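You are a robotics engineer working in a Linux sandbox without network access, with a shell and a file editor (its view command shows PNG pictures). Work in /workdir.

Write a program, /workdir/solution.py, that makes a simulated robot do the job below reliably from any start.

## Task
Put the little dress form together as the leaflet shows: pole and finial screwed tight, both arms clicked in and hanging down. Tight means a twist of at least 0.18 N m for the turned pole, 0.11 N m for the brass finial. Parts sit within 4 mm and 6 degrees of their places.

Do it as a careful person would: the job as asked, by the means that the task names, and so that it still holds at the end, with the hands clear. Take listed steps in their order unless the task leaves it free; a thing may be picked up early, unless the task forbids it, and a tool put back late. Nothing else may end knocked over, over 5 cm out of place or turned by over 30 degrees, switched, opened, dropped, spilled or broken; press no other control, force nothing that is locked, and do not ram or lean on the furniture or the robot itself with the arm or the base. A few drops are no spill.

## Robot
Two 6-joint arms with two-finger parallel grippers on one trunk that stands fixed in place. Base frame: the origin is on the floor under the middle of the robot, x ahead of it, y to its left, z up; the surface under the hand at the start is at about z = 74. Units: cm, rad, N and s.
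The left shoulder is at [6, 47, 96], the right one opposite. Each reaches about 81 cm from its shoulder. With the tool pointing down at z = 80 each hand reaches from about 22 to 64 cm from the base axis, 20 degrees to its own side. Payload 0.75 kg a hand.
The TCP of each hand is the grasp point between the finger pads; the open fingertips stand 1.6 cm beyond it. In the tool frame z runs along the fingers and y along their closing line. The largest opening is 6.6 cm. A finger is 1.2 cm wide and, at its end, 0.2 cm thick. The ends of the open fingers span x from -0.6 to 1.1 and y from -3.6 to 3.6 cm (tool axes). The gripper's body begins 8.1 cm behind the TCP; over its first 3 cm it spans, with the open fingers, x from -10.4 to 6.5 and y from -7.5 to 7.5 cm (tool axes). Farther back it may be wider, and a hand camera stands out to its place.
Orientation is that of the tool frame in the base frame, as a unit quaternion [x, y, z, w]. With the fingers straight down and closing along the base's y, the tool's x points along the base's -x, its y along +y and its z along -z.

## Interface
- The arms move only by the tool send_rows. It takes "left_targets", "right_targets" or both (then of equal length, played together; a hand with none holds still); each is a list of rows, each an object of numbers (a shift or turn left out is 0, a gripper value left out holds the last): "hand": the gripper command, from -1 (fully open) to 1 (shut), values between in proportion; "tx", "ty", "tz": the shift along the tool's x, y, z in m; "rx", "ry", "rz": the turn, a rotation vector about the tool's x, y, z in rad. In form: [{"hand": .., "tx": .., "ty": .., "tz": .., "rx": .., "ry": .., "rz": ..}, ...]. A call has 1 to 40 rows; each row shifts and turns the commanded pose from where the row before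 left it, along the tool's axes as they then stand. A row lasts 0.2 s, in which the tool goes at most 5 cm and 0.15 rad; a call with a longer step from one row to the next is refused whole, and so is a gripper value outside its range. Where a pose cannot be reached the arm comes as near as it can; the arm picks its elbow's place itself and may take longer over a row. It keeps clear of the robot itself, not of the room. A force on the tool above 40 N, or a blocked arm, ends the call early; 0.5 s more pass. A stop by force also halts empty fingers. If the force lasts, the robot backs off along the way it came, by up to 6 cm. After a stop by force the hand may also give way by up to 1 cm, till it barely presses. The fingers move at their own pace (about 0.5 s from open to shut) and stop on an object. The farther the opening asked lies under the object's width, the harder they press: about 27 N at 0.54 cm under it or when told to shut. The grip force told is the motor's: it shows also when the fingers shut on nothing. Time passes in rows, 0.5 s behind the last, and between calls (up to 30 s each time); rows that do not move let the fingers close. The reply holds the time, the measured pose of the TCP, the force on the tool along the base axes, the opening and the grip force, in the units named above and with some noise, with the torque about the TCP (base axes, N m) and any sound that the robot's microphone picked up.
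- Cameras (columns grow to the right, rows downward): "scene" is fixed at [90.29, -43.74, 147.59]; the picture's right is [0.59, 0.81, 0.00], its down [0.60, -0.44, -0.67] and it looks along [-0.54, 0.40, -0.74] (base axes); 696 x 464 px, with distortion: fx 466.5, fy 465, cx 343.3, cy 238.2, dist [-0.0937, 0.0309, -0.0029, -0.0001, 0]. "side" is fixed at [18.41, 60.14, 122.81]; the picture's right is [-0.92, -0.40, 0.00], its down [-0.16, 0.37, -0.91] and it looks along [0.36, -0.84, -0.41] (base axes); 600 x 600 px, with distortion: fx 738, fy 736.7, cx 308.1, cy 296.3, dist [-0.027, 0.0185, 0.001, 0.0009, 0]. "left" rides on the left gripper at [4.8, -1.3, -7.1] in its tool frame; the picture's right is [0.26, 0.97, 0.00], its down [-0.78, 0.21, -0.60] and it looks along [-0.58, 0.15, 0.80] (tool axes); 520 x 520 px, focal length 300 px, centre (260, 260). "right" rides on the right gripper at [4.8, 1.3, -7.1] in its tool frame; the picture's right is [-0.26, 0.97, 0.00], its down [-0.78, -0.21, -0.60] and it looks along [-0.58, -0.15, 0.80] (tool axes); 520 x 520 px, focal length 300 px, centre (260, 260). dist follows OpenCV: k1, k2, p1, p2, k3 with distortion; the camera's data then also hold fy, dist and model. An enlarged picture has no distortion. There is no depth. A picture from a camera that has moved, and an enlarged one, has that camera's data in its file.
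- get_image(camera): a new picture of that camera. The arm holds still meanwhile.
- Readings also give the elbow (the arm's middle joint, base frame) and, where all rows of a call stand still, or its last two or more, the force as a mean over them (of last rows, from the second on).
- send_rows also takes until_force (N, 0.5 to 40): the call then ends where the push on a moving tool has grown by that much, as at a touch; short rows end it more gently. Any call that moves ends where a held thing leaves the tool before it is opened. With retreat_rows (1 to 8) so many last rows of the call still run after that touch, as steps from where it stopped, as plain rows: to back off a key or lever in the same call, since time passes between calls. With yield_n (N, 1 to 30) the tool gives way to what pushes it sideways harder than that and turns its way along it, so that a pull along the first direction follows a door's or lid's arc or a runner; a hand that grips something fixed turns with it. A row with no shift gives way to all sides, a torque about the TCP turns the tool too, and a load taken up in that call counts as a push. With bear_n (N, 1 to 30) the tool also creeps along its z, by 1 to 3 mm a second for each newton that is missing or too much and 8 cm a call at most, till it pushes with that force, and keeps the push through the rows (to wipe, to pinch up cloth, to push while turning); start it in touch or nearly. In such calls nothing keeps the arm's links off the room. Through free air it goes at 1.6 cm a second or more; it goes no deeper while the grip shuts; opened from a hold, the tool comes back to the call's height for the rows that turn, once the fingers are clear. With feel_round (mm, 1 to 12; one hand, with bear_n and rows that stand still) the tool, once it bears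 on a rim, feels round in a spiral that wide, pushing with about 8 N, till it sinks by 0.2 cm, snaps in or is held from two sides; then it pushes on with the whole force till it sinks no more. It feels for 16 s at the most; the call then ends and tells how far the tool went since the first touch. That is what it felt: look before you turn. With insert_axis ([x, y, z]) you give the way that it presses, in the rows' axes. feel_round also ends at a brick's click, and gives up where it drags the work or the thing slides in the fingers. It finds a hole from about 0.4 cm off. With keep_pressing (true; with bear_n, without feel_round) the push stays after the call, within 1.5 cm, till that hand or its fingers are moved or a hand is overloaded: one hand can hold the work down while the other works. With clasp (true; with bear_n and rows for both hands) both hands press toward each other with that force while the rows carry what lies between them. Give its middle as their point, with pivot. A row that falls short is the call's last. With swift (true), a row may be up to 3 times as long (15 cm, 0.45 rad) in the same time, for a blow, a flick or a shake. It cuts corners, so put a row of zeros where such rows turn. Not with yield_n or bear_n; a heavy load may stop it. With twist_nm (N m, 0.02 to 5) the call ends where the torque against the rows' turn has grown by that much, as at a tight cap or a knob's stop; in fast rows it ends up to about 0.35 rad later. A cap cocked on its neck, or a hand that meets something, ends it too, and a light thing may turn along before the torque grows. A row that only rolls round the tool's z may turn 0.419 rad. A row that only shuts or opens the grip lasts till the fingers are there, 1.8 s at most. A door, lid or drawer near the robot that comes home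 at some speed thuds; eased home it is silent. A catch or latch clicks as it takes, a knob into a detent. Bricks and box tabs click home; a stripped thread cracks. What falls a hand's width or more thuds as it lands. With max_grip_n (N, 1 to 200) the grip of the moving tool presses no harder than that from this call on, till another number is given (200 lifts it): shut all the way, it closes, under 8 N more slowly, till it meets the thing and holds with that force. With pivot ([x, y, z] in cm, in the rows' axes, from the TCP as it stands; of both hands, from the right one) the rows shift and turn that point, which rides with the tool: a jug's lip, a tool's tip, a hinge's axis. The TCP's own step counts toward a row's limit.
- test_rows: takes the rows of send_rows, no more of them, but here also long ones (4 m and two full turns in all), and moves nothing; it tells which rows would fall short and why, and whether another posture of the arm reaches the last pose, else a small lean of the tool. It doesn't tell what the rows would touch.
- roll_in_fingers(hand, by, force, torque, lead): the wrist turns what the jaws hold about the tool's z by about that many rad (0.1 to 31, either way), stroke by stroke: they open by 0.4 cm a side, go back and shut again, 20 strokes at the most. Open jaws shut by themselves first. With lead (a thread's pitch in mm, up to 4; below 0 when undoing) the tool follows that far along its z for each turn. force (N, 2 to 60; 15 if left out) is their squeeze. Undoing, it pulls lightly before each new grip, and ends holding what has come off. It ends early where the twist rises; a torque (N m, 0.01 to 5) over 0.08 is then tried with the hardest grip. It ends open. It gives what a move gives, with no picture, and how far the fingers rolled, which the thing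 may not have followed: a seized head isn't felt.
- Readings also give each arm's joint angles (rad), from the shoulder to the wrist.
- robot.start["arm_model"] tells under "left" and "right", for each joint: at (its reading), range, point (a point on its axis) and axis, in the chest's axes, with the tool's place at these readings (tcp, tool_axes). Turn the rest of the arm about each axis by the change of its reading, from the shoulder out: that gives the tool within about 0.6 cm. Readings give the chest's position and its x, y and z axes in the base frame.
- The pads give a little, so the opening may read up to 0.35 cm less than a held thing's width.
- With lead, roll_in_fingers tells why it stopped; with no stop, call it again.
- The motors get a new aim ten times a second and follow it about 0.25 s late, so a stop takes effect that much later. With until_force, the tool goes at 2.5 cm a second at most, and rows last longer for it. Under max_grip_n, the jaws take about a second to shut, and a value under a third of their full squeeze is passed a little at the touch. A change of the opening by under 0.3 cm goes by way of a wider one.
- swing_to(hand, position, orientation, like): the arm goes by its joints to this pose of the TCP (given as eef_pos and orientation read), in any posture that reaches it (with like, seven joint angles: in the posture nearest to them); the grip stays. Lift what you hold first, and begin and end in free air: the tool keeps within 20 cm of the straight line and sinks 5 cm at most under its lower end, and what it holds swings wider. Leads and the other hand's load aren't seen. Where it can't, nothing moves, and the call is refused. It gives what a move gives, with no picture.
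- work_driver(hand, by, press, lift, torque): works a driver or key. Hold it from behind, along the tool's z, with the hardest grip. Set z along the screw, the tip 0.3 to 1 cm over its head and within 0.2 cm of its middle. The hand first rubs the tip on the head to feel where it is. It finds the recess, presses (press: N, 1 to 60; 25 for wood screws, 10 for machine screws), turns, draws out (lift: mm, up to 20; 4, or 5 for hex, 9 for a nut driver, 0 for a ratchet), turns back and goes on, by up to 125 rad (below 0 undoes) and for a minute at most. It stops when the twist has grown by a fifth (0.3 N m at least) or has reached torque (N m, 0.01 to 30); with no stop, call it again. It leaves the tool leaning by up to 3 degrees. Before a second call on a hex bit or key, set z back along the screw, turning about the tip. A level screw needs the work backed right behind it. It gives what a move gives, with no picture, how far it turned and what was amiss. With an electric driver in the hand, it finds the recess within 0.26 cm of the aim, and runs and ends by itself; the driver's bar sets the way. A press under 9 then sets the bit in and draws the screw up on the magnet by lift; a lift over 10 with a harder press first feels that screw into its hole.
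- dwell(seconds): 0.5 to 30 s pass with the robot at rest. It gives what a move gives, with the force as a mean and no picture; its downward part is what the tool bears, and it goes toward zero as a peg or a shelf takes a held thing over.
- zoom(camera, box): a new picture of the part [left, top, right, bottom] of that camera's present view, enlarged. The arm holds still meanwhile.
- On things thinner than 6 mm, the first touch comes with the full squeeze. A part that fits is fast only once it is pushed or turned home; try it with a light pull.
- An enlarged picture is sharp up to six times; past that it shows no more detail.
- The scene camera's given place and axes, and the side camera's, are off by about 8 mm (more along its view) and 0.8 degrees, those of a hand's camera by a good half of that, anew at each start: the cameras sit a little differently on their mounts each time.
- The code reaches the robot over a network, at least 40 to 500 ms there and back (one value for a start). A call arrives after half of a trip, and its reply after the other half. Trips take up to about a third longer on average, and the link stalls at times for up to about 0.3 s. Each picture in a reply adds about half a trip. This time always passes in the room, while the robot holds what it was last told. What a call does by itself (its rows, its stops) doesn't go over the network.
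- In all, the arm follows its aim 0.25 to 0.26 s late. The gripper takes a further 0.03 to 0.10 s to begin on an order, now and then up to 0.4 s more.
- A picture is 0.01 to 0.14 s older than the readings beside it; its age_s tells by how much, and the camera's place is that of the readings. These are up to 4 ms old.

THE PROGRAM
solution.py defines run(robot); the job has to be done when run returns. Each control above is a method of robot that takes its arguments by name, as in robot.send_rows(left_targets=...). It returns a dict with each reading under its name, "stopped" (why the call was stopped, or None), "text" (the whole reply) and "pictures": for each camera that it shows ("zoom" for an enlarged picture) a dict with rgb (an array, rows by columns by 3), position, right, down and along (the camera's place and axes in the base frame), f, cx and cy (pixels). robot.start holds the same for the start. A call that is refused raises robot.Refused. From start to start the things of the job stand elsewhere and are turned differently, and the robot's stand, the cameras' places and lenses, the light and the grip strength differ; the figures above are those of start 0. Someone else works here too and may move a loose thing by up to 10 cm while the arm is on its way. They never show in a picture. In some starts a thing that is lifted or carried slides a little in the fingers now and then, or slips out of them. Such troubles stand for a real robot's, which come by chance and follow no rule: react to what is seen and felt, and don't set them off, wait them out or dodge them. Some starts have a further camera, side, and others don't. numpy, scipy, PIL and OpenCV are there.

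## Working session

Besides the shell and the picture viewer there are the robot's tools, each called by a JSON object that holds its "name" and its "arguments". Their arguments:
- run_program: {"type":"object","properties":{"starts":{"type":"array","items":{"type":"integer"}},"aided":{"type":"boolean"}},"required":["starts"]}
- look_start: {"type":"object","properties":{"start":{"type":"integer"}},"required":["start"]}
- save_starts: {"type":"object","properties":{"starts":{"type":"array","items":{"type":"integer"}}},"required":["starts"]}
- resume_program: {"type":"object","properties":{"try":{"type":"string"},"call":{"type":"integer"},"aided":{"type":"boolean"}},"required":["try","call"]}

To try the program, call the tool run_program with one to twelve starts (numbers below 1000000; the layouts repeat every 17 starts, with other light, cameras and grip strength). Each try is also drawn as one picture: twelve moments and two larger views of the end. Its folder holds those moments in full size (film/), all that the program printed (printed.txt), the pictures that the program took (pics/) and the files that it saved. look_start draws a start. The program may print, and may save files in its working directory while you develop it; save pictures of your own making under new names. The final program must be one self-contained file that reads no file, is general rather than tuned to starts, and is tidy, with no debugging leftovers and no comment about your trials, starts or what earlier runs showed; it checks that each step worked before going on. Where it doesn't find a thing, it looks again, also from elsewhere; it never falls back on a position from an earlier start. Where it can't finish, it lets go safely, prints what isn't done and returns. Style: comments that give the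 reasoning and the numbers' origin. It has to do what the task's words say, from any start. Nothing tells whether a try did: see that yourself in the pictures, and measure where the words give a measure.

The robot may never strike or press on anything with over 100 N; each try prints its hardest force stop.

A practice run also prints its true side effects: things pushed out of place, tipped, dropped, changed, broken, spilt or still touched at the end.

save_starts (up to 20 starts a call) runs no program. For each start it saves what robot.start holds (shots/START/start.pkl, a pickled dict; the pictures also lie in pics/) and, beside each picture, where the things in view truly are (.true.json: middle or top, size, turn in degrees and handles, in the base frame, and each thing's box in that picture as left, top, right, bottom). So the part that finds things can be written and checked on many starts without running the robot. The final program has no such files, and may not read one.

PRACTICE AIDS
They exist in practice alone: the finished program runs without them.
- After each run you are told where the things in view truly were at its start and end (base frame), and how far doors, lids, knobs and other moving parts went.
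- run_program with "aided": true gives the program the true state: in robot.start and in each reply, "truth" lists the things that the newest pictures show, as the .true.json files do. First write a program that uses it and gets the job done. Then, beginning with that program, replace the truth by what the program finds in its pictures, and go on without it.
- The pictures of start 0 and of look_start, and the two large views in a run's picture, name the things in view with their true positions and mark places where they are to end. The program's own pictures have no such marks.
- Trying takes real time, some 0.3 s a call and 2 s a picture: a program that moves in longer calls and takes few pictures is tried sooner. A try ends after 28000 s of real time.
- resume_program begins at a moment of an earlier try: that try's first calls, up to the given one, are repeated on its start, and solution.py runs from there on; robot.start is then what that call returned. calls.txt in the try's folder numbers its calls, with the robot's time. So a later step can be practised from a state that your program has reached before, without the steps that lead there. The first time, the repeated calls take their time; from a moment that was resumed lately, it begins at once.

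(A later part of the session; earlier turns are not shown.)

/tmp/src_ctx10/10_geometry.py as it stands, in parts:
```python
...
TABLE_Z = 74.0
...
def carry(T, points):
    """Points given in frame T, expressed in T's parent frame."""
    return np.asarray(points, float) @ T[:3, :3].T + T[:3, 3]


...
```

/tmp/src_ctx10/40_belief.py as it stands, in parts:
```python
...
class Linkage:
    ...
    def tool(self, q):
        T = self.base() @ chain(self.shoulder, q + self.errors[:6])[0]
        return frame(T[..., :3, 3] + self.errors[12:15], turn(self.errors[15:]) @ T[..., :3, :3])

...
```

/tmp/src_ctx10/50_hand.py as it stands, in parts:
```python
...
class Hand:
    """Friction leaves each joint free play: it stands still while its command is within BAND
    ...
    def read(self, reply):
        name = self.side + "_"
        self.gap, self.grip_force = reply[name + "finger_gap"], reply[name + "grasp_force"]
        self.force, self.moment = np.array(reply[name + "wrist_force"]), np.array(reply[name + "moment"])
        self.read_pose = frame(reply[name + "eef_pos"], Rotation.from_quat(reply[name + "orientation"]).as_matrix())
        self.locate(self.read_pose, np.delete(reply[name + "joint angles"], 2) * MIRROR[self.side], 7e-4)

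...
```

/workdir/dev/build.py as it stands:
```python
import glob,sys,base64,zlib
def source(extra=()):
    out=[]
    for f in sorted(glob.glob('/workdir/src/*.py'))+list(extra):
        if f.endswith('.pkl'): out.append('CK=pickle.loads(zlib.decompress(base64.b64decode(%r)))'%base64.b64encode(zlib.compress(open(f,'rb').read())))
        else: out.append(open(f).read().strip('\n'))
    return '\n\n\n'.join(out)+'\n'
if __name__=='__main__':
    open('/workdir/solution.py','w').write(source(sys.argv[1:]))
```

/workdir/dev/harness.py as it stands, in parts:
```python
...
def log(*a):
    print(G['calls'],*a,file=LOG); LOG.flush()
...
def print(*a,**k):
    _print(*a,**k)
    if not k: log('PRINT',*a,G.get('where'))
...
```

```bash
cd /workdir; grep -h -A1 "DROP " runs/046_*/log.txt | cut -c1-140 | grep -v "^--"; grep -h -B1 "left the tool" runs/04[0-8]_*/log.txt | grep -v "test\|PRINT\|^--" | cut -c1-150 | head -30; cat dev/mock.py | cut -c1-220; sed -n '/def rungs/,$p' src/60_room.py
```

```text
92 DROP pin dish row 9 of 22
93  l follow17 38.98 6.30 81.88 F 5 -5 -0.9 q [-0.88  0.64  1.47 -0.    0.88 -0.06]
447 DROP brass finial row 23 of 39
448 TEXT send_rows heard: thud [('heard', 'thud')]
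163 DROP turned pole row 11 of 25
164  r follow19 44.63 7.36 85.54 F 5 7 -1.3 q [ 0.95  0.85  1.09  0.13  0.51 -0.35]
405 DROP neck cap row 30 of 44
406 TEXT send_rows heard: thud, thud [('heard', 'thud, thud')]
350 DROP brass collar row 12 of 27
351 TEXT send_rows heard: thud [('heard', 'thud')]
445 DROP linen torso row 11 of 28
446 TEXT send_rows heard: thud, thud, thud, thud [('heard', 'thud, thud, thud, thud')]
63 DROP iron foot row 25 of 57
64 TEXT send_rows heard: thud [('heard', 'thud')]
647 DROP padded arm row 3 of 16
648  r follow11 51.56 -28.96 84.97 F 5 -0 -2.5 q [0.25 0.41 1.83 0.58 0.58 2.96]
346 DROP linen torso row 17 of 28
347  l follow25 35.19 14.74 115.13 F -4 4 -3.9 q [-0.86  0.18  1.03  0.02  1.73 -0.14]
227 DROP turned pole row 3 of 16
228  l follow11 40.64 18.34 86.49 F 5 -4 -1.9 q [-0.67  0.45  1.6  -0.06  1.1   0.09]
1000 DROP padded arm row 25 of 43
1001  r follow33 24.26 0.67 93.27 F 2 3 -1.5 q [0.82 0.61 1.6  1.35 1.33 0.5 ]
145 DROP pin dish row 11 of 19
146  l follow19 33.44 13.33 82.02 F -2 3 0.2 q [-0.88  0.49  1.72 -0.01  0.97  0.14]
260 DROP brass collar row 18 of 27
261 TEXT send_rows heard: thud [('heard', 'thud')]
348 DROP linen torso row 9 of 37
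349  l follow17 32.02 -11.49 104.49 F 1 -1 -1.1 q [-1.18  0.6   0.91  0.09  0.94 -0.06]
288 v288_left f952 collar 0.93/1/0.9 d[-0.14 -0.01  0.  ]
289 TEXT send_rows stopped in row 10 (left hand): the held thing left the tool; the commanded pose is now the measured one [('stopped in row 10 (left 
289  l follow23 43.08 16.35 87.99 F -0 1 1.4 q [-0.68  0.53  1.42 -0.03  1.24 -0.14]
256  l feed 35.54 13.61 81.88 F -1 2 6.5
257 TEXT send_rows stopped in row 5 (left hand): the held thing left the tool; the commanded pose is now the measured one [('stopped in row 5 (left ha
408  l follow22 34.40 -3.01 97.70 F 3 -6 0.6 q [-1.1   0.74  0.72  0.12  1.54 -0.48]
641  r follow47 38.43 -6.95 95.16 F -0 -1 1.2 q [ 1.25  0.52  1.62 -1.27  1.22 -1.37]
201  l follow12 52.15 14.88 85.86 F -1 1 -1.5 q [-0.61  0.85  0.9  -0.03  1.39  0.46]
351 TEXT send_rows heard: thud | stopped in row 27 (right hand): the held thing left the tool; the commanded pose is now the measured one [('heard', '
351  r follow35 32.89 -37.07 108.24 F 2 1 2.4 q [ 0.26 -0.39  1.93  0.13  1.39  0.05]
449 v449_left f952 finial 0.43/0/0.3 d[ 0.22 -0.14  0.03]
450 TEXT send_rows stopped in row 1 (left hand): the held thing left the tool; the commanded pose is now the measured one [('stopped in row 1 (left ha
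450  l follow42 35.97 -2.93 79.35 F -1 2 -0.1 q [-1.05  0.92  1.01  0.11  1.09 -0.61]
395 v395_left f442 torso 0.92/1/0.8 d[ 0.12 -0.   -0.03]
396 TEXT send_rows stopped in row 10 (left hand): the held thing left the tool; the commanded pose is now the measured one [('stopped in row 10 (left 
396  l follow28 41.50 30.21 102.14 F 4 -2 0.3 q [-0.44 -0.02  1.72 -0.01  1.26 -0.01]
115  l grip1 40.26 27.10 75.86 F -0 0 4.8 gap 5.48 28.7
116 TEXT send_rows stopped in row 8 (left hand): the held thing left the tool; the commanded pose is now the measured one [('stopped in row 8 (left ha
116  l follow8 40.27 27.09 78.65 F 0 1 -0.4
62  r follow6 42.63 -11.19 82.21 F 1 2 -2.1
63 TEXT send_rows stopped in row 1 (right hand): the held thing left the tool; the commanded pose is now the measured one [('stopped in row 1 (right h
63  r follow6 42.68 -11.16 82.23 F 0 1 -0.3
93  l follow17 38.98 6.30 81.88 F 5 -5 -0.9 q [-0.88  0.64  1.47 -0.    0.88 -0.06]
448  l follow31 34.27 8.32 109.61 F -1 -0 -4.5 q [-0.94  0.31  1.05 -0.01  1.62 -0.05]
164  r follow19 44.63 7.36 85.54 F 5 7 -1.3 q [ 0.95  0.85  1.09  0.13  0.51 -0.35]
406  l follow38 33.71 14.45 118.74 F 2 -2 1.1 q [-0.89 -0.08  1.32  0.02  1.31 -0.21]
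351  l follow20 42.82 5.09 90.96 F 6 -6 -0.7 q [-0.85  0.64  1.14 -0.    1.18 -0.09]
446  l follow19 36.55 5.19 110.77 F 5 -6 3.5 q [-0.94  0.35  0.98  0.01  1.46 -0.05]
64  l follow33 42.75 20.60 96.64 F 3 -3 -0.3 q [-0.81  0.37  1.44  0.44  1.42  1.29]
648  r follow11 51.56 -28.96 84.97 F 5 -0 -2.5 q [0.25 0.41 1.83 0.58 0.58 2.96]
"""Kinematic mock: perfect rows, looks by geometry alone. python3 dev/mock.py START..."""
exec(open('/workdir/dev/t_col.py').read().split("if __name__")[0])
import traceback
VERB=int(__import__('os').environ.get('V',0))
class Mock:
    class Refused(Exception): pass
    def __init__(s,start):
        s.start=start;s.t=0;s.calls=0;s.pics=0
        s.q={k:np.delete(start[k+'_joint angles'],2)*MIRROR[k] for k in SHOULDER}
        for k in SHOULDER:
            P=frame(start[k+'_eef_pos'],Rotation.from_quat(start[k+'_orientation']).as_matrix())
            s.q[k]=min(solve_arm(SHOULDER[k],P),key=lambda q:np.abs(q-s.q[k]).sum())
        s.cmd={k:chain(SHOULDER[k],s.q[k])[0] for k in SHOULDER};s.gap={k:6.6 for k in SHOULDER};s.gf={k:0 for k in SHOULDER};s.strokes=0;s.mz=0
    def reply(s,stopped=None):
        r=dict(stopped=stopped,t=s.t,text='');s.calls+=1;s.t+=.3
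        for k in SHOULDER:
            P=chain(SHOULDER[k],s.q[k])[0]
            r|={k+'_eef_pos':P[:3,3],k+'_orientation':Rotation.from_matrix(P[:3,:3]).as_quat(),k+'_finger_gap':s.gap[k],k+'_grasp_force':s.gf[k],k+'_wrist_force':[0,0,0],k+'_moment':[0,0,s.mz],k+'_joint angles':np.insert
        return r
    def dwell(s,seconds): s.t+=seconds;return s.reply()
    def swing_to(s,hand,position,orientation,like):
        s.q[hand]=np.delete(like,2)*MIRROR[hand];s.cmd[hand]=chain(SHOULDER[hand],s.q[hand])[0];s.t+=1.5;return s.reply()
    def send_rows(s,left_targets=None,right_targets=None,twist_nm=None,**o):
        for k,rows in(('left',left_targets),('right',right_targets)):
            for row in rows or ():
                sh=np.array([row.get(a,0) for a in('tx','ty','tz')])*100;tu=np.array([row.get(a,0) for a in('rx','ry','rz')],float)
                if np.linalg.norm(sh)>5 or np.linalg.norm(tu)>(.419 if not tu[:2].any() and not sh.any() else .15): raise s.Refused('long row %s %s'%(sh,tu))
                s.cmd[k]=s.cmd[k]@frame(sh,turn(tu));qs=solve_arm(SHOULDER[k],s.cmd[k])
                if not qs: raise Exception('unreachable row')
                q=min(qs,key=lambda q:np.abs(q-s.q[k]).sum())
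                if np.abs(q-s.q[k]).max()>.6: print('JUMP',k,s.q[k],q)
                # dead band
                d=q-s.q[k];s.q[k]=s.q[k]+np.sign(d)*np.maximum(np.abs(d)-Hand.BAND/2,0)
                if 'hand' in row:
                    s.gap[k]=(1-row['hand'])/2*6.6;s.gf[k]=0
                    if row['hand']==1:
                        P=chain(SHOULDER[k],s.q[k])[0]
                        p=min(s.job.parts,key=lambda p:min(np.linalg.norm(carry(p.pose@p.solids[0].pose,UP*h[0])-carry(P,UP*.9)) for h in [HOLDS[p.name]]+ARM_HOLDS*(p.solids is ARM)))
                        s.gap[k]=HOLDS[p.name][1]-.1 if p.solids is not ARM else min([HOLDS[p.name]]+ARM_HOLDS,key=lambda h:np.linalg.norm(carry(p.pose@p.solids[0].pose,UP*h[0])-carry(P,UP*.9)))[1]-.15;s.gf[k]=27
        s.t+=.5+.2*len(left_targets or right_targets)
        if twist_nm:
            s.strokes+=1
            if s.strokes%2==0: s.mz=.4;return s.reply('twist')
        if any('hand' in r for r in left_targets or right_targets): s.mz=0
        return s.reply()
def look(s,camera,*parts,points=None):
    s.robot.robot.t+=.6;s.robot.robot.pics+=1
    v=camera.preview();out=[]
    for p in parts:
        e=Edges(v,p.solids,p.pose,s.room.screens(camera,[p]),2);n=len(e.points)
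        out.append(True if n>=(20 if e.share>.25 else 60) else None)
        if VERB>1 or not out[-1] and VERB: print('      look',camera.name,p.name,n,'%.2f'%e.share,sys._getframe(1).f_code.co_name)
    return out
Sight.look=look;Sight.look_closely=lambda s,c,p:s.look(c,p)[0]
_push=Hand.push
def push(s,goal,force,step=.3,gain=0):
    f=sys._getframe(1);L=f.f_locals;job=L['self']
    if f.f_code.co_name=='stand': goal=job.tool_for(s,L['pose'])
    elif f.f_code.co_name=='mount': goal=job.offer(s,L['mate'],L['mate'].loose)
    return _push(s,goal,force,step,gain)
Hand.push=push
Hanger.press=lambda s,*a:s.robot.sounds.append('snap')
_cs=Job.check_screwed
def cs(s,part): part.local=frame(s.mates[part].seat[:3,3],part.local[:3,:3]);return _cs(s,part)
Job.check_screwed=cs
def survey(job):
    T=job.robot.robot.T
    for t in T:
        c=[p for p in job.parts if p.name==t['name'] and not p.known]
        if c: c[0].put(None,true_pose(t),[.05]*3+[.001]*3);c[0].known=True
    assert all(p.known for p in job.parts),[p.name for p in job.parts if not p.known]
    R=job.room;x,y=R.cells[:,:2].T;far=max(p.corners[:,0].max() for p in job.parts)+3;near=min(31,min(p.corners[:,0].min() for p in job.parts)-2)
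    bare=(x>near)&(x<far)&(y>-36)&(y<36);cl=np.zeros(len(x),bool)
    for t in T:
        if t['name'] not in SH and t['centre'][2]<90 and max(t['size'][:2])<20: cl|=np.hypot(x-t['centre'][0],y-t['centre'][1])<max(t['size'][:2])/2+.7
    R.bare=R.as_image(bare&~cl)>0;th=R.as_image(cl&bare)>0;th[1::2]=th[:,1::2]=False
    R.clutter=np.vstack([R.cells[th.ravel()]+UP*z for z in(1.5,4.4)]);R.reaches=np.array([(far,p.centre[1]) for p in job.parts])
    for h in job.hands: job.park(h)
Job.survey=survey
Job.look_round=Job.glance=lambda s:None
def loud(cls,name,fmt):
    f=getattr(cls,name)
    def g(s,*a,**k):
        t=time.process_time();r=f(s,*a,**k);print('   ',name,fmt(s,r,*a),'cpu %.1f'%(time.process_time()-t));return r
    setattr(cls,name,g)
def mv(m): return 'None' if m is None else '%s cost %.1f pitch %.0f -> %s'%(m.hand.side,m.cost,angle_between(-m.grasp.local[:3,2],UP)/DEG,m.goal[:3,3].round(0))
loud(Carrier,'plan_work',lambda s,r:(s.worker.side,s.place,[p.name for p in r]))
loud(Carrier,'shift',lambda s,r,p,m:(p.name,mv(m)))
loud(Carrier,'arrange',lambda s,r,p,*a:(p.name,mv(r)))
_plan=Room.plan
def plan(s,hand,goal,*a):
    t=time.process_time()
    try: w=_plan(s,hand,goal,*a)
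    except Trouble: print('  NOWAY %.1f'%(time.process_time()-t),[f.name for f in traceback.extract_stack()][-5:-1]);raise
    T=hand.linkage.tool(np.vstack([np.linspace(a,b,9) for a,b in zip([hand.joints]+w,w)]))[:,:3,3]
    L=np.linalg.norm(np.diff(T,axis=0),axis=1).sum()
    if time.process_time()-t>2 or T[:,0].min()<17 or T[:,2].max()>130 or L>np.linalg.norm(T[0]-T[-1])+70: print('  ODD %.1f len %.0f'%(time.process_time()-t,L),T[::9].round(0).tolist(),T[-1].round(0),[f.name for f in tra
    return w
Room.plan=plan
if __name__=='__main__':
  for st in sys.argv[1:]:
    r=Mock(pickle.load(open(f'/workdir/shots/{st}/start.pkl','rb')));r.T=truths(st)
    if len([t for t in r.T if t['name'] in SH])<9: r.T=truths(int(st)+17)
    job=r.job=Job(r);t0=time.process_time();print('START',st)
    for name,step in job.steps():
        try: step()
        except Trouble as e:
            print('  TROUBLE',name,e,[f.name for f in traceback.extract_tb(e.__traceback__)][2:]);break
        if VERB: print('  done',name,'t %.0f'%r.t,'cpu %.0f'%(time.process_time()-t0))
    print('  end t %.0f calls %d pics %d cpu %.0f'%(r.t,r.calls,r.pics,time.process_time()-t0))
    def rungs(self, hand, q, height, gap):
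        """Postures a step higher, the roomiest first: straight up where nothing is near, else aslant."""
        asides = [0.0] + [length * level(k * np.pi / 4) for length in (0.5, 1.2) for k in range(8)]
        rungs = [higher for higher in (self.raised(hand, q, height, aside) for aside in asides) if higher is not None]
        room = self.clearances(hand, rungs, gap, enough=4)[1] if rungs else np.zeros(0)
        return [rungs[i] for i in np.argsort(0.02 * np.arange(len(rungs)) - room)]

    def plan(self, hand, goal, gap=None, margin=2.5):
        """Waypoints to goal. Near either end the way may be as tight as that end is."""
        start, floor = hand.joints, self.floor
        gap = max(hand.gap, gap or 0)
        ends = hand.linkage.tool(np.array([start, goal]))
        at_ends = self.clearances(hand, [start, goal], gap, floor=floor)

        def free(a, b):
            line = np.linspace(a, b, int(np.abs((b - a) * [60, 60, 45, 20, 20, 12]).sum() / 2.5) + 2)
            tools = hand.linkage.tool(line)
            away = (np.linalg.norm(tools[:, None, :3, 3] - ends[:, :3, 3], axis=2)
                    + 3 * np.linalg.norm(tools[:, None, :3, :3] - ends[:, :3, :3], axis=(2, 3)))
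            needed = np.minimum(margin, (at_ends[:, None] - 0.3 + 0.15 * away).min(2))
            if a[4] * b[4] < 0:  # the swing through the straight wrist wants more room
                needed[:, np.abs(line[:, 4]) < hand.STRAIGHT] *= 2
            if roomy(line[1:]).min() < min(roomy(start), 0):
                return False
            if hand.held is not None:
                stalls = hand.held.solids is FOOT and b[1] < a[1] - 0.01 and strain(line).max() > hand.strength + 0.3
                if stalls or hand.held.tipped(tools, ends):
                    return False
            # Every fourth posture at a time, since most lines that are blocked show it at once.
            clear = (self.clearances(hand, line[i::4], gap, floor=floor, enough=needed.max()) >= needed[:, i::4]
                     for i in range(min(4, len(line))))
            return all(some.all() for some in clear)

        def free_back(a, b):
            return free(b, a)

        if free(start, goal):
            return [goal]
        outs, ins = [start], [goal]
        for height in (4, 4, 5, 6, 6, 7):
            for ladder, joins in ((outs, free), (ins, free_back)):
                higher = next((q for q in self.rungs(hand, ladder[-1], height, gap) if joins(ladder[-1], q)), None)
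                if higher is not None:
                    ladder.append(higher)
                    for i, j in itertools.product(range(len(outs)), range(len(ins))):
                        if (outs[i] is higher or ins[j] is higher) and free(outs[i], ins[j]):
                            return self.shortened(outs[:i + 1] + ins[j::-1], free)
        # Two trees of random postures grow toward each other, first from close by.
        random, trees = np.random.default_rng(0), [[outs[:i + 1] for i in range(len(outs))],
                                                   [ins[:i + 1] for i in range(len(ins))]]
        for spread in np.linspace(0.15, 0.5, 150):
            q = outs[-1] + (ins[-1] - outs[-1]) * random.random()
            q = q + ([0, -0.5, 0, 0, 0, 0] + random.normal(size=6)) * spread
            q = np.clip(q, JOINT_LOW + [0.1, 0.1, 0.5, 0.1, 0.1, 0.1], JOINT_HIGH - 0.1)
            q[4] = np.copysign(max(abs(q[4]), hand.STRAIGHT), q[4])
            joined = []
            for tree, joins in zip(trees, (free, free_back)):
                branch = min(tree, key=lambda b: np.abs(b[-1] - q).sum())
                step = branch[-1] + (q - branch[-1]) * 0.15
                if joins(branch[-1], q):
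                    tree.append(branch + [q])
                    joined.append(branch)
                elif abs(step[4]) > hand.STRAIGHT and joins(branch[-1], step):
                    tree.append(branch + [step])
            if len(joined) == 2:
                return self.shortened(joined[0] + [q] + joined[1][::-1], free)
        raise NoWay(f"no free way for the {hand.side} arm")

    @staticmethod
    def shortened(way, free):
        short = [way[0]]
        for i in range(1, len(way) - 1):
            if not free(short[-1], way[i + 1]):
                short.append(way[i])
        return short[1:] + way[-1:]


LINK_BLOCK = box((-3, 3), (-3, 3), (-3, FOREARM + 3))
PLATE_X, PLATE_Z = 19, 83.5  # the front and the top of the plate that the arms stand on
MAST_X, MAST_Y = 8, 15  # the mast between the arms, and the head that hangs forward from it, lie within these
PLATE = box((-20, PLATE_X), (-60, 60), (TABLE_Z - 5, PLATE_Z))
```

```bash
cd /workdir; cat > /tmp/t33.py <<'EOF'
import sys
src=open('/workdir/dev/mock.py').read().split("if __name__=='__main__':")
exec(src[0])
_f=Hand.follow;S=[]
def f(s,path,*a,**k):
    if s.held is not None and len(path)>8:
        T=s.linkage.tool(np.array(path))@s.held.local
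        c=np.array([carry(t,s.held.middle) for t in T]);lo=np.array([carry(t,s.held.points)[:,2].min() for t in T])-TABLE_Z
        print('CARRY',s.held.name.split()[-1],len(path),'xmin %.0f'%c[:,0].min(),'low: max %.0f mean %.0f'%(lo.max(),lo.mean()),'out',int((c[:,0]<26).sum()),'end',c[-1].round(0))
    return _f(s,path,*a,**k)
Hand.follow=f
exec("if 1:"+src[1])
EOF
export OMP_NUM_THREADS=1 OPENBLAS_NUM_THREADS=1
(python3 /tmp/t33.py 0 1 2 3 4 5 6 7 8 > /tmp/m1.txt 2>&1 & python3 /tmp/t33.py 9 10 11 12 13 14 15 16 > /tmp/m2.txt 2>&1; wait)
grep -E "TROUBLE|Traceback|NOWAY|JUMP" /tmp/m1.txt /tmp/m2.txt
python3 - <<'EOF'
import re,collections,numpy as np
D=collections.defaultdict(list)
for f in('/tmp/m1.txt','/tmp/m2.txt'):
    for l in open(f):
        m=re.match(r'CARRY (\w+) (\d+) xmin (-?\d+) low: max (-?\d+) mean (-?\d+) out (\d+)',l)
        if m: D[m[1]].append(list(map(int,m.groups()[1:])))
for k,v in D.items():
    v=np.array(v);print(k,'moves',len(v),'rows/start %.0f'%(v[:,0].sum()/17),'xmin',np.percentile(v[:,1],[0,10,50]),'maxh',np.percentile(v[:,2],[50,90,100]),'mean h %.0f'%np.average(v[:,3],weights=v[:,0]),'out share %.2f'%(v[:,4].sum()/v[:,0].sum()))
EOF
grep -h "CARRY arm" /tmp/m1.txt | head -24
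```

```text
foot moves 21 rows/start 20 xmin [32. 33. 35.] maxh [ 7. 11. 16.] mean h 6 out share 0.00
dish moves 19 rows/start 18 xmin [30. 31. 35.] maxh [ 7. 10. 16.] mean h 7 out share 0.00
pole moves 17 rows/start 24 xmin [32.  32.6 35. ] maxh [10.  10.4 11. ] mean h 7 out share 0.00
collar moves 18 rows/start 27 xmin [25.  29.4 33.5] maxh [21. 21. 25.] mean h 14 out share 0.01
torso moves 18 rows/start 32 xmin [29.  30.7 32. ] maxh [21. 21. 21.] mean h 13 out share 0.00
cap moves 22 rows/start 43 xmin [25.  29.  34.5] maxh [38. 42. 47.] mean h 23 out share 0.01
finial moves 24 rows/start 45 xmin [30. 31. 34.] maxh [38. 42. 42.] mean h 22 out share 0.00
arm moves 49 rows/start 151 xmin [21. 24. 40.] maxh [16.  66.4 76. ] mean h 18 out share 0.05
CARRY arm 68 xmin 38 low: max 28 mean 15 out 0 end [38.  5. 94.]
CARRY arm 68 xmin 27 low: max 16 mean 11 out 0 end [28.  7. 94.]
CARRY arm 28 xmin 48 low: max 9 mean 8 out 0 end [54. -9. 89.]
CARRY arm 27 xmin 38 low: max 19 mean 16 out 0 end [38.  5. 94.]
CARRY arm 103 xmin 25 low: max 66 mean 38 out 8 end [28.  7. 94.]
CARRY arm 31 xmin 44 low: max 12 mean 8 out 0 end [44. 10. 94.]
CARRY arm 106 xmin 22 low: max 68 mean 39 out 20 end [29.  8. 94.]
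CARRY arm 15 xmin 42 low: max 7 mean 5 out 0 end [ 42. -28.  78.]
CARRY arm 67 xmin 26 low: max 16 mean 10 out 0 end [28.  7. 94.]
CARRY arm 75 xmin 38 low: max 32 mean 18 out 0 end [38.  5. 94.]
CARRY arm 15 xmin 51 low: max 10 mean 8 out 0 end [ 53. -19.  87.]
CARRY arm 21 xmin 40 low: max 20 mean 15 out 0 end [40.  7. 94.]
CARRY arm 44 xmin 51 low: max 50 mean 24 out 0 end [ 51.  -1. 131.]
CARRY arm 47 xmin 22 low: max 69 mean 40 out 23 end [29. 11. 94.]
CARRY arm 19 xmin 40 low: max 7 mean 5 out 0 end [ 40. -24.  78.]
CARRY arm 57 xmin 27 low: max 12 mean 8 out 0 end [27.  5. 94.]
CARRY arm 59 xmin 41 low: max 15 mean 10 out 0 end [41. 11. 94.]
CARRY arm 19 xmin 42 low: max 7 mean 5 out 0 end [ 42. -28.  78.]
CARRY arm 67 xmin 27 low: max 16 mean 10 out 0 end [29.  8. 94.]
CARRY arm 65 xmin 44 low: max 18 mean 11 out 0 end [44. 10. 94.]
CARRY arm 70 xmin 42 low: max 27 mean 14 out 0 end [42.  9. 94.]
CARRY arm 101 xmin 24 low: max 72 mean 38 out 16 end [31. 13. 94.]
CARRY arm 59 xmin 41 low: max 14 mean 9 out 0 end [41. 10. 94.]
CARRY arm 70 xmin 24 low: max 31 mean 17 out 16 end [27.  4. 94.]
```

```bash
cd /workdir; grep -c ODD /tmp/m1.txt /tmp/m2.txt; grep -h ODD /tmp/m1.txt /tmp/m2.txt | sed 's/\[\[.*\]\]//' | cut -c1-130 | head -24; echo; grep -h -B2 "pass_straight" runs/04[4-8]_*/log.txt | grep -v "^--" | cut -c1-130 | grep -c pass_straight; grep -l "does not bend" runs/*/log.txt; grep -n "JOINT_LOW =\|JOINT_HIGH =" src/*.py
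python3 - <<'EOF'
import glob,re
for f in sorted(glob.glob('/workdir/runs/04[458]_*/log.txt')):
    L=open(f).read().split('\n');out=[];held=False
    for i,l in enumerate(L):
        if '>> take padded' in l: held=True;z=0;rows=0;fl=''
        if held:
            m=re.search(r'r (follow|pass_straight)(\d+) \S+ \S+ (\S+)',l)
            if m:
                z=max(z,float(m[3]));rows+=int(m[2])
                if m[1]!='follow': fl='R'
            m=re.search(r'q \[(.*)\]',l)
            if m and ' r ' in l: q=m[1].split()
            if '>> plug' in l: out.append('%d/%.0f%s q4 %s q5 %s'%(rows,z,fl,q[3],q[4]));held=False
    print(f[14:26],out)
EOF
```

```text
/tmp/m1.txt:26
/tmp/m2.txt:18
  ODD 0.8 len 78  [ 32.   7. 103.] ['screw_finial', 'steady', 'close_on', 'go']
  ODD 0.8 len 65  [ 31.   4. 110.] ['cs', 'check_screwed', 'view_mate', 'aim']
  ODD 2.0 len 124  [ 53. -19.  81.] ['hang', 'take', 'close_on', 'go']
  ODD 0.8 len 78  [ 32.   7. 103.] ['screw_finial', 'steady', 'close_on', 'go']
  ODD 0.7 len 65  [ 31.   4. 110.] ['cs', 'check_screwed', 'view_mate', 'aim']
  ODD 1.7 len 124  [ 49. -10.  81.] ['hang', 'take', 'close_on', 'go']
  ODD 1.4 len 118  [29.  6. 97.] ['<lambda>', 'add_arms', 'hang', 'go']
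  ODD 0.8 len 65  [ 33.   8. 102.] ['screw_finial', 'steady', 'close_on', 'go']
  ODD 0.8 len 64  [ 32.   5. 110.] ['cs', 'check_screwed', 'view_mate', 'aim']
  ODD 1.5 len 125  [30.  7. 97.] ['<lambda>', 'add_arms', 'hang', 'go']
  ODD 0.9 len 80  [ 32.   7. 102.] ['screw_finial', 'steady', 'close_on', 'go']
  ODD 0.8 len 65  [ 31.   4. 110.] ['cs', 'check_screwed', 'view_mate', 'aim']
  ODD 0.9 len 80  [ 33.   9. 102.] ['screw_finial', 'steady', 'close_on', 'go']
  ODD 0.8 len 66  [ 32.   6. 110.] ['cs', 'check_screwed', 'view_mate', 'aim']
  ODD 2.0 len 115  [ 54. -19.  81.] ['hang', 'take', 'close_on', 'go']
  ODD 1.4 len 153  [29. 10. 97.] ['<lambda>', 'add_arms', 'hang', 'go']
  ODD 1.2 len 70  [ 29.   6. 102.] ['screw_finial', 'steady', 'close_on', 'go']
  ODD 0.8 len 64  [ 28.   3. 110.] ['cs', 'check_screwed', 'view_mate', 'aim']
  ODD 1.0 len 70  [ 32.   8. 102.] ['screw_finial', 'steady', 'close_on', 'go']
  ODD 0.9 len 63  [ 32.   5. 110.] ['cs', 'check_screwed', 'view_mate', 'aim']
  ODD 1.1 len 81  [ 35.  11. 102.] ['screw_finial', 'steady', 'close_on', 'go']
  ODD 0.9 len 62  [ 34.   8. 110.] ['cs', 'check_screwed', 'view_mate', 'aim']
  ODD 2.0 len 125  [ 51. -15.  81.] ['hang', 'take', 'close_on', 'go']
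  ODD 2.4 len 138  [31. 12. 97.] ['<lambda>', 'add_arms', 'hang', 'go']

9
runs/048_start143/log.txt
src/10_geometry.py:90:JOINT_LOW = np.array([-3.054, -1.815, 0.035, -3.054, -1.832, -3.054])
src/10_geometry.py:91:JOINT_HIGH = np.array([3.054, 1.221, 3.106, 3.054, 2.199, 3.054])
044_start102 []
044_start103 ['125/97 q4 -1.84 q5 1.24', '145/98 q4 2.18 q5 1.22']
044_start104 ['168/98 q4 -1.94 q5 1.12', '139/98 q4 2.13 q5 1.25']
044_start105 ['120/110 q4 -2.25 q5 0.96', '140/98 q4 2.09 q5 1.22']
044_start106 ['114/97 q4 0.38 q5 -0.87', '181/105 q4 -0.66 q5 -0.93']
044_start107 ['125/97 q4 1.71 q5 1.32', '151/98 q4 -1.78 q5 1.29']
044_start108 ['126/98 q4 1.96 q5 1.01', '149/98 q4 -2.18 q5 1.']
044_start109 ['113/97 q4 0.43 q5 -0.99', '193/112 q4 -0.7 q5 -0.86']
044_start110 ['118/98 q4 -1.73 q5 1.31', '135/98 q4 1.76 q5 1.3']
044_start111 ['124/98 q4 -1.81 q5 1.31', '117/98 q4 2. q5 1.44']
045_start112 ['155/98 q4 2.09 q5 1.06', '183/120 q4 1.99 q5 0.91']
045_start113 ['130/98 q4 2. q5 0.96', '104/98 q4 1.56 q5 1.29']
045_start114 ['99/98 q4 1.72 q5 1.36', '147/98 q4 1.67 q5 1.18']
045_start115 ['124/97 q4 1.69 q5 1.14', '164/98 q4 1.9 q5 1.42']
045_start116 ['156/98R q4 0.49 q5 -0.76', '89/98 q4 2.02 q5 1.03']
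045_start117 ['140/98 q4 2.2 q5 1.2', '108/98 q4 0.51 q5 -0.87']
045_start118 ['102/98 q4 1.71 q5 1.32', '162/97 q4 1.67 q5 1.15']
045_start119 ['144/114 q4 0.42 q5 -0.71', '204/137 q4 2.2 q5 1.26']
045_start120 ['127/97 q4 1.84 q5 0.94', '198/98 q4 2.13 q5 1.26']
045_start128 ['195/130R q4 0.52 q5 -0.76']
048_start130 ['177/144R q4 0.56 q5 -0.82', '150/134 q4 2.05 q5 1.11']
048_start139 ['149/110R q4 1.83 q5 0.91', '191/97 q4 1.98 q5 1.04']
048_start140 ['90/97 q4 -2.21 q5 0.97', '118/99 q4 -0.65 q5 -0.94']
048_start141 []
048_start142 ['96/98 q4 1.5 q5 1.23', '158/98 q4 1.94 q5 0.89']
048_start143 ['113/97R q4 0.49 q5 -0.7', '96/97 q4 1.99 q5 1.01']
048_start144 ['124/97 q4 1.72 q5 1.16', '168/98 q4 1.77 q5 1.32']
048_start145 ['184/122R q4 0.5 q5 -0.74', '174/98 q4 2.18 q5 1.29']
048_start146 ['154/98 q4 2.07 q5 1.07', '178/98 q4 0.6 q5 -0.84']
048_start147 ['190/130R q4 0.54 q5 -0.83', '176/130 q4 2.05 q5 1.08']
```

```bash
cd /workdir; ls; ls src; python3 dev/build.py; python3 -m py_compile solution.py; wc solution.py; awk 'length>120' solution.py | head; grep -n -E "open\(|pickle|harness|runs/|start[0-9]" solution.py | head
```

```text
__pycache__
bin
dev
pics
runs
shots
solution.py
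src
start0
00_head.py
10_geometry.py
20_solids.py
25_shapes.py
30_picture.py
35_search.py
40_belief.py
50_hand.py
60_room.py
70_sight.py
80_skills.py
82_survey.py
84_carrying.py
85_fitting.py
87_screwing.py
89_hanging.py
95_job.py
  3000  19281 159865 solution.py
```

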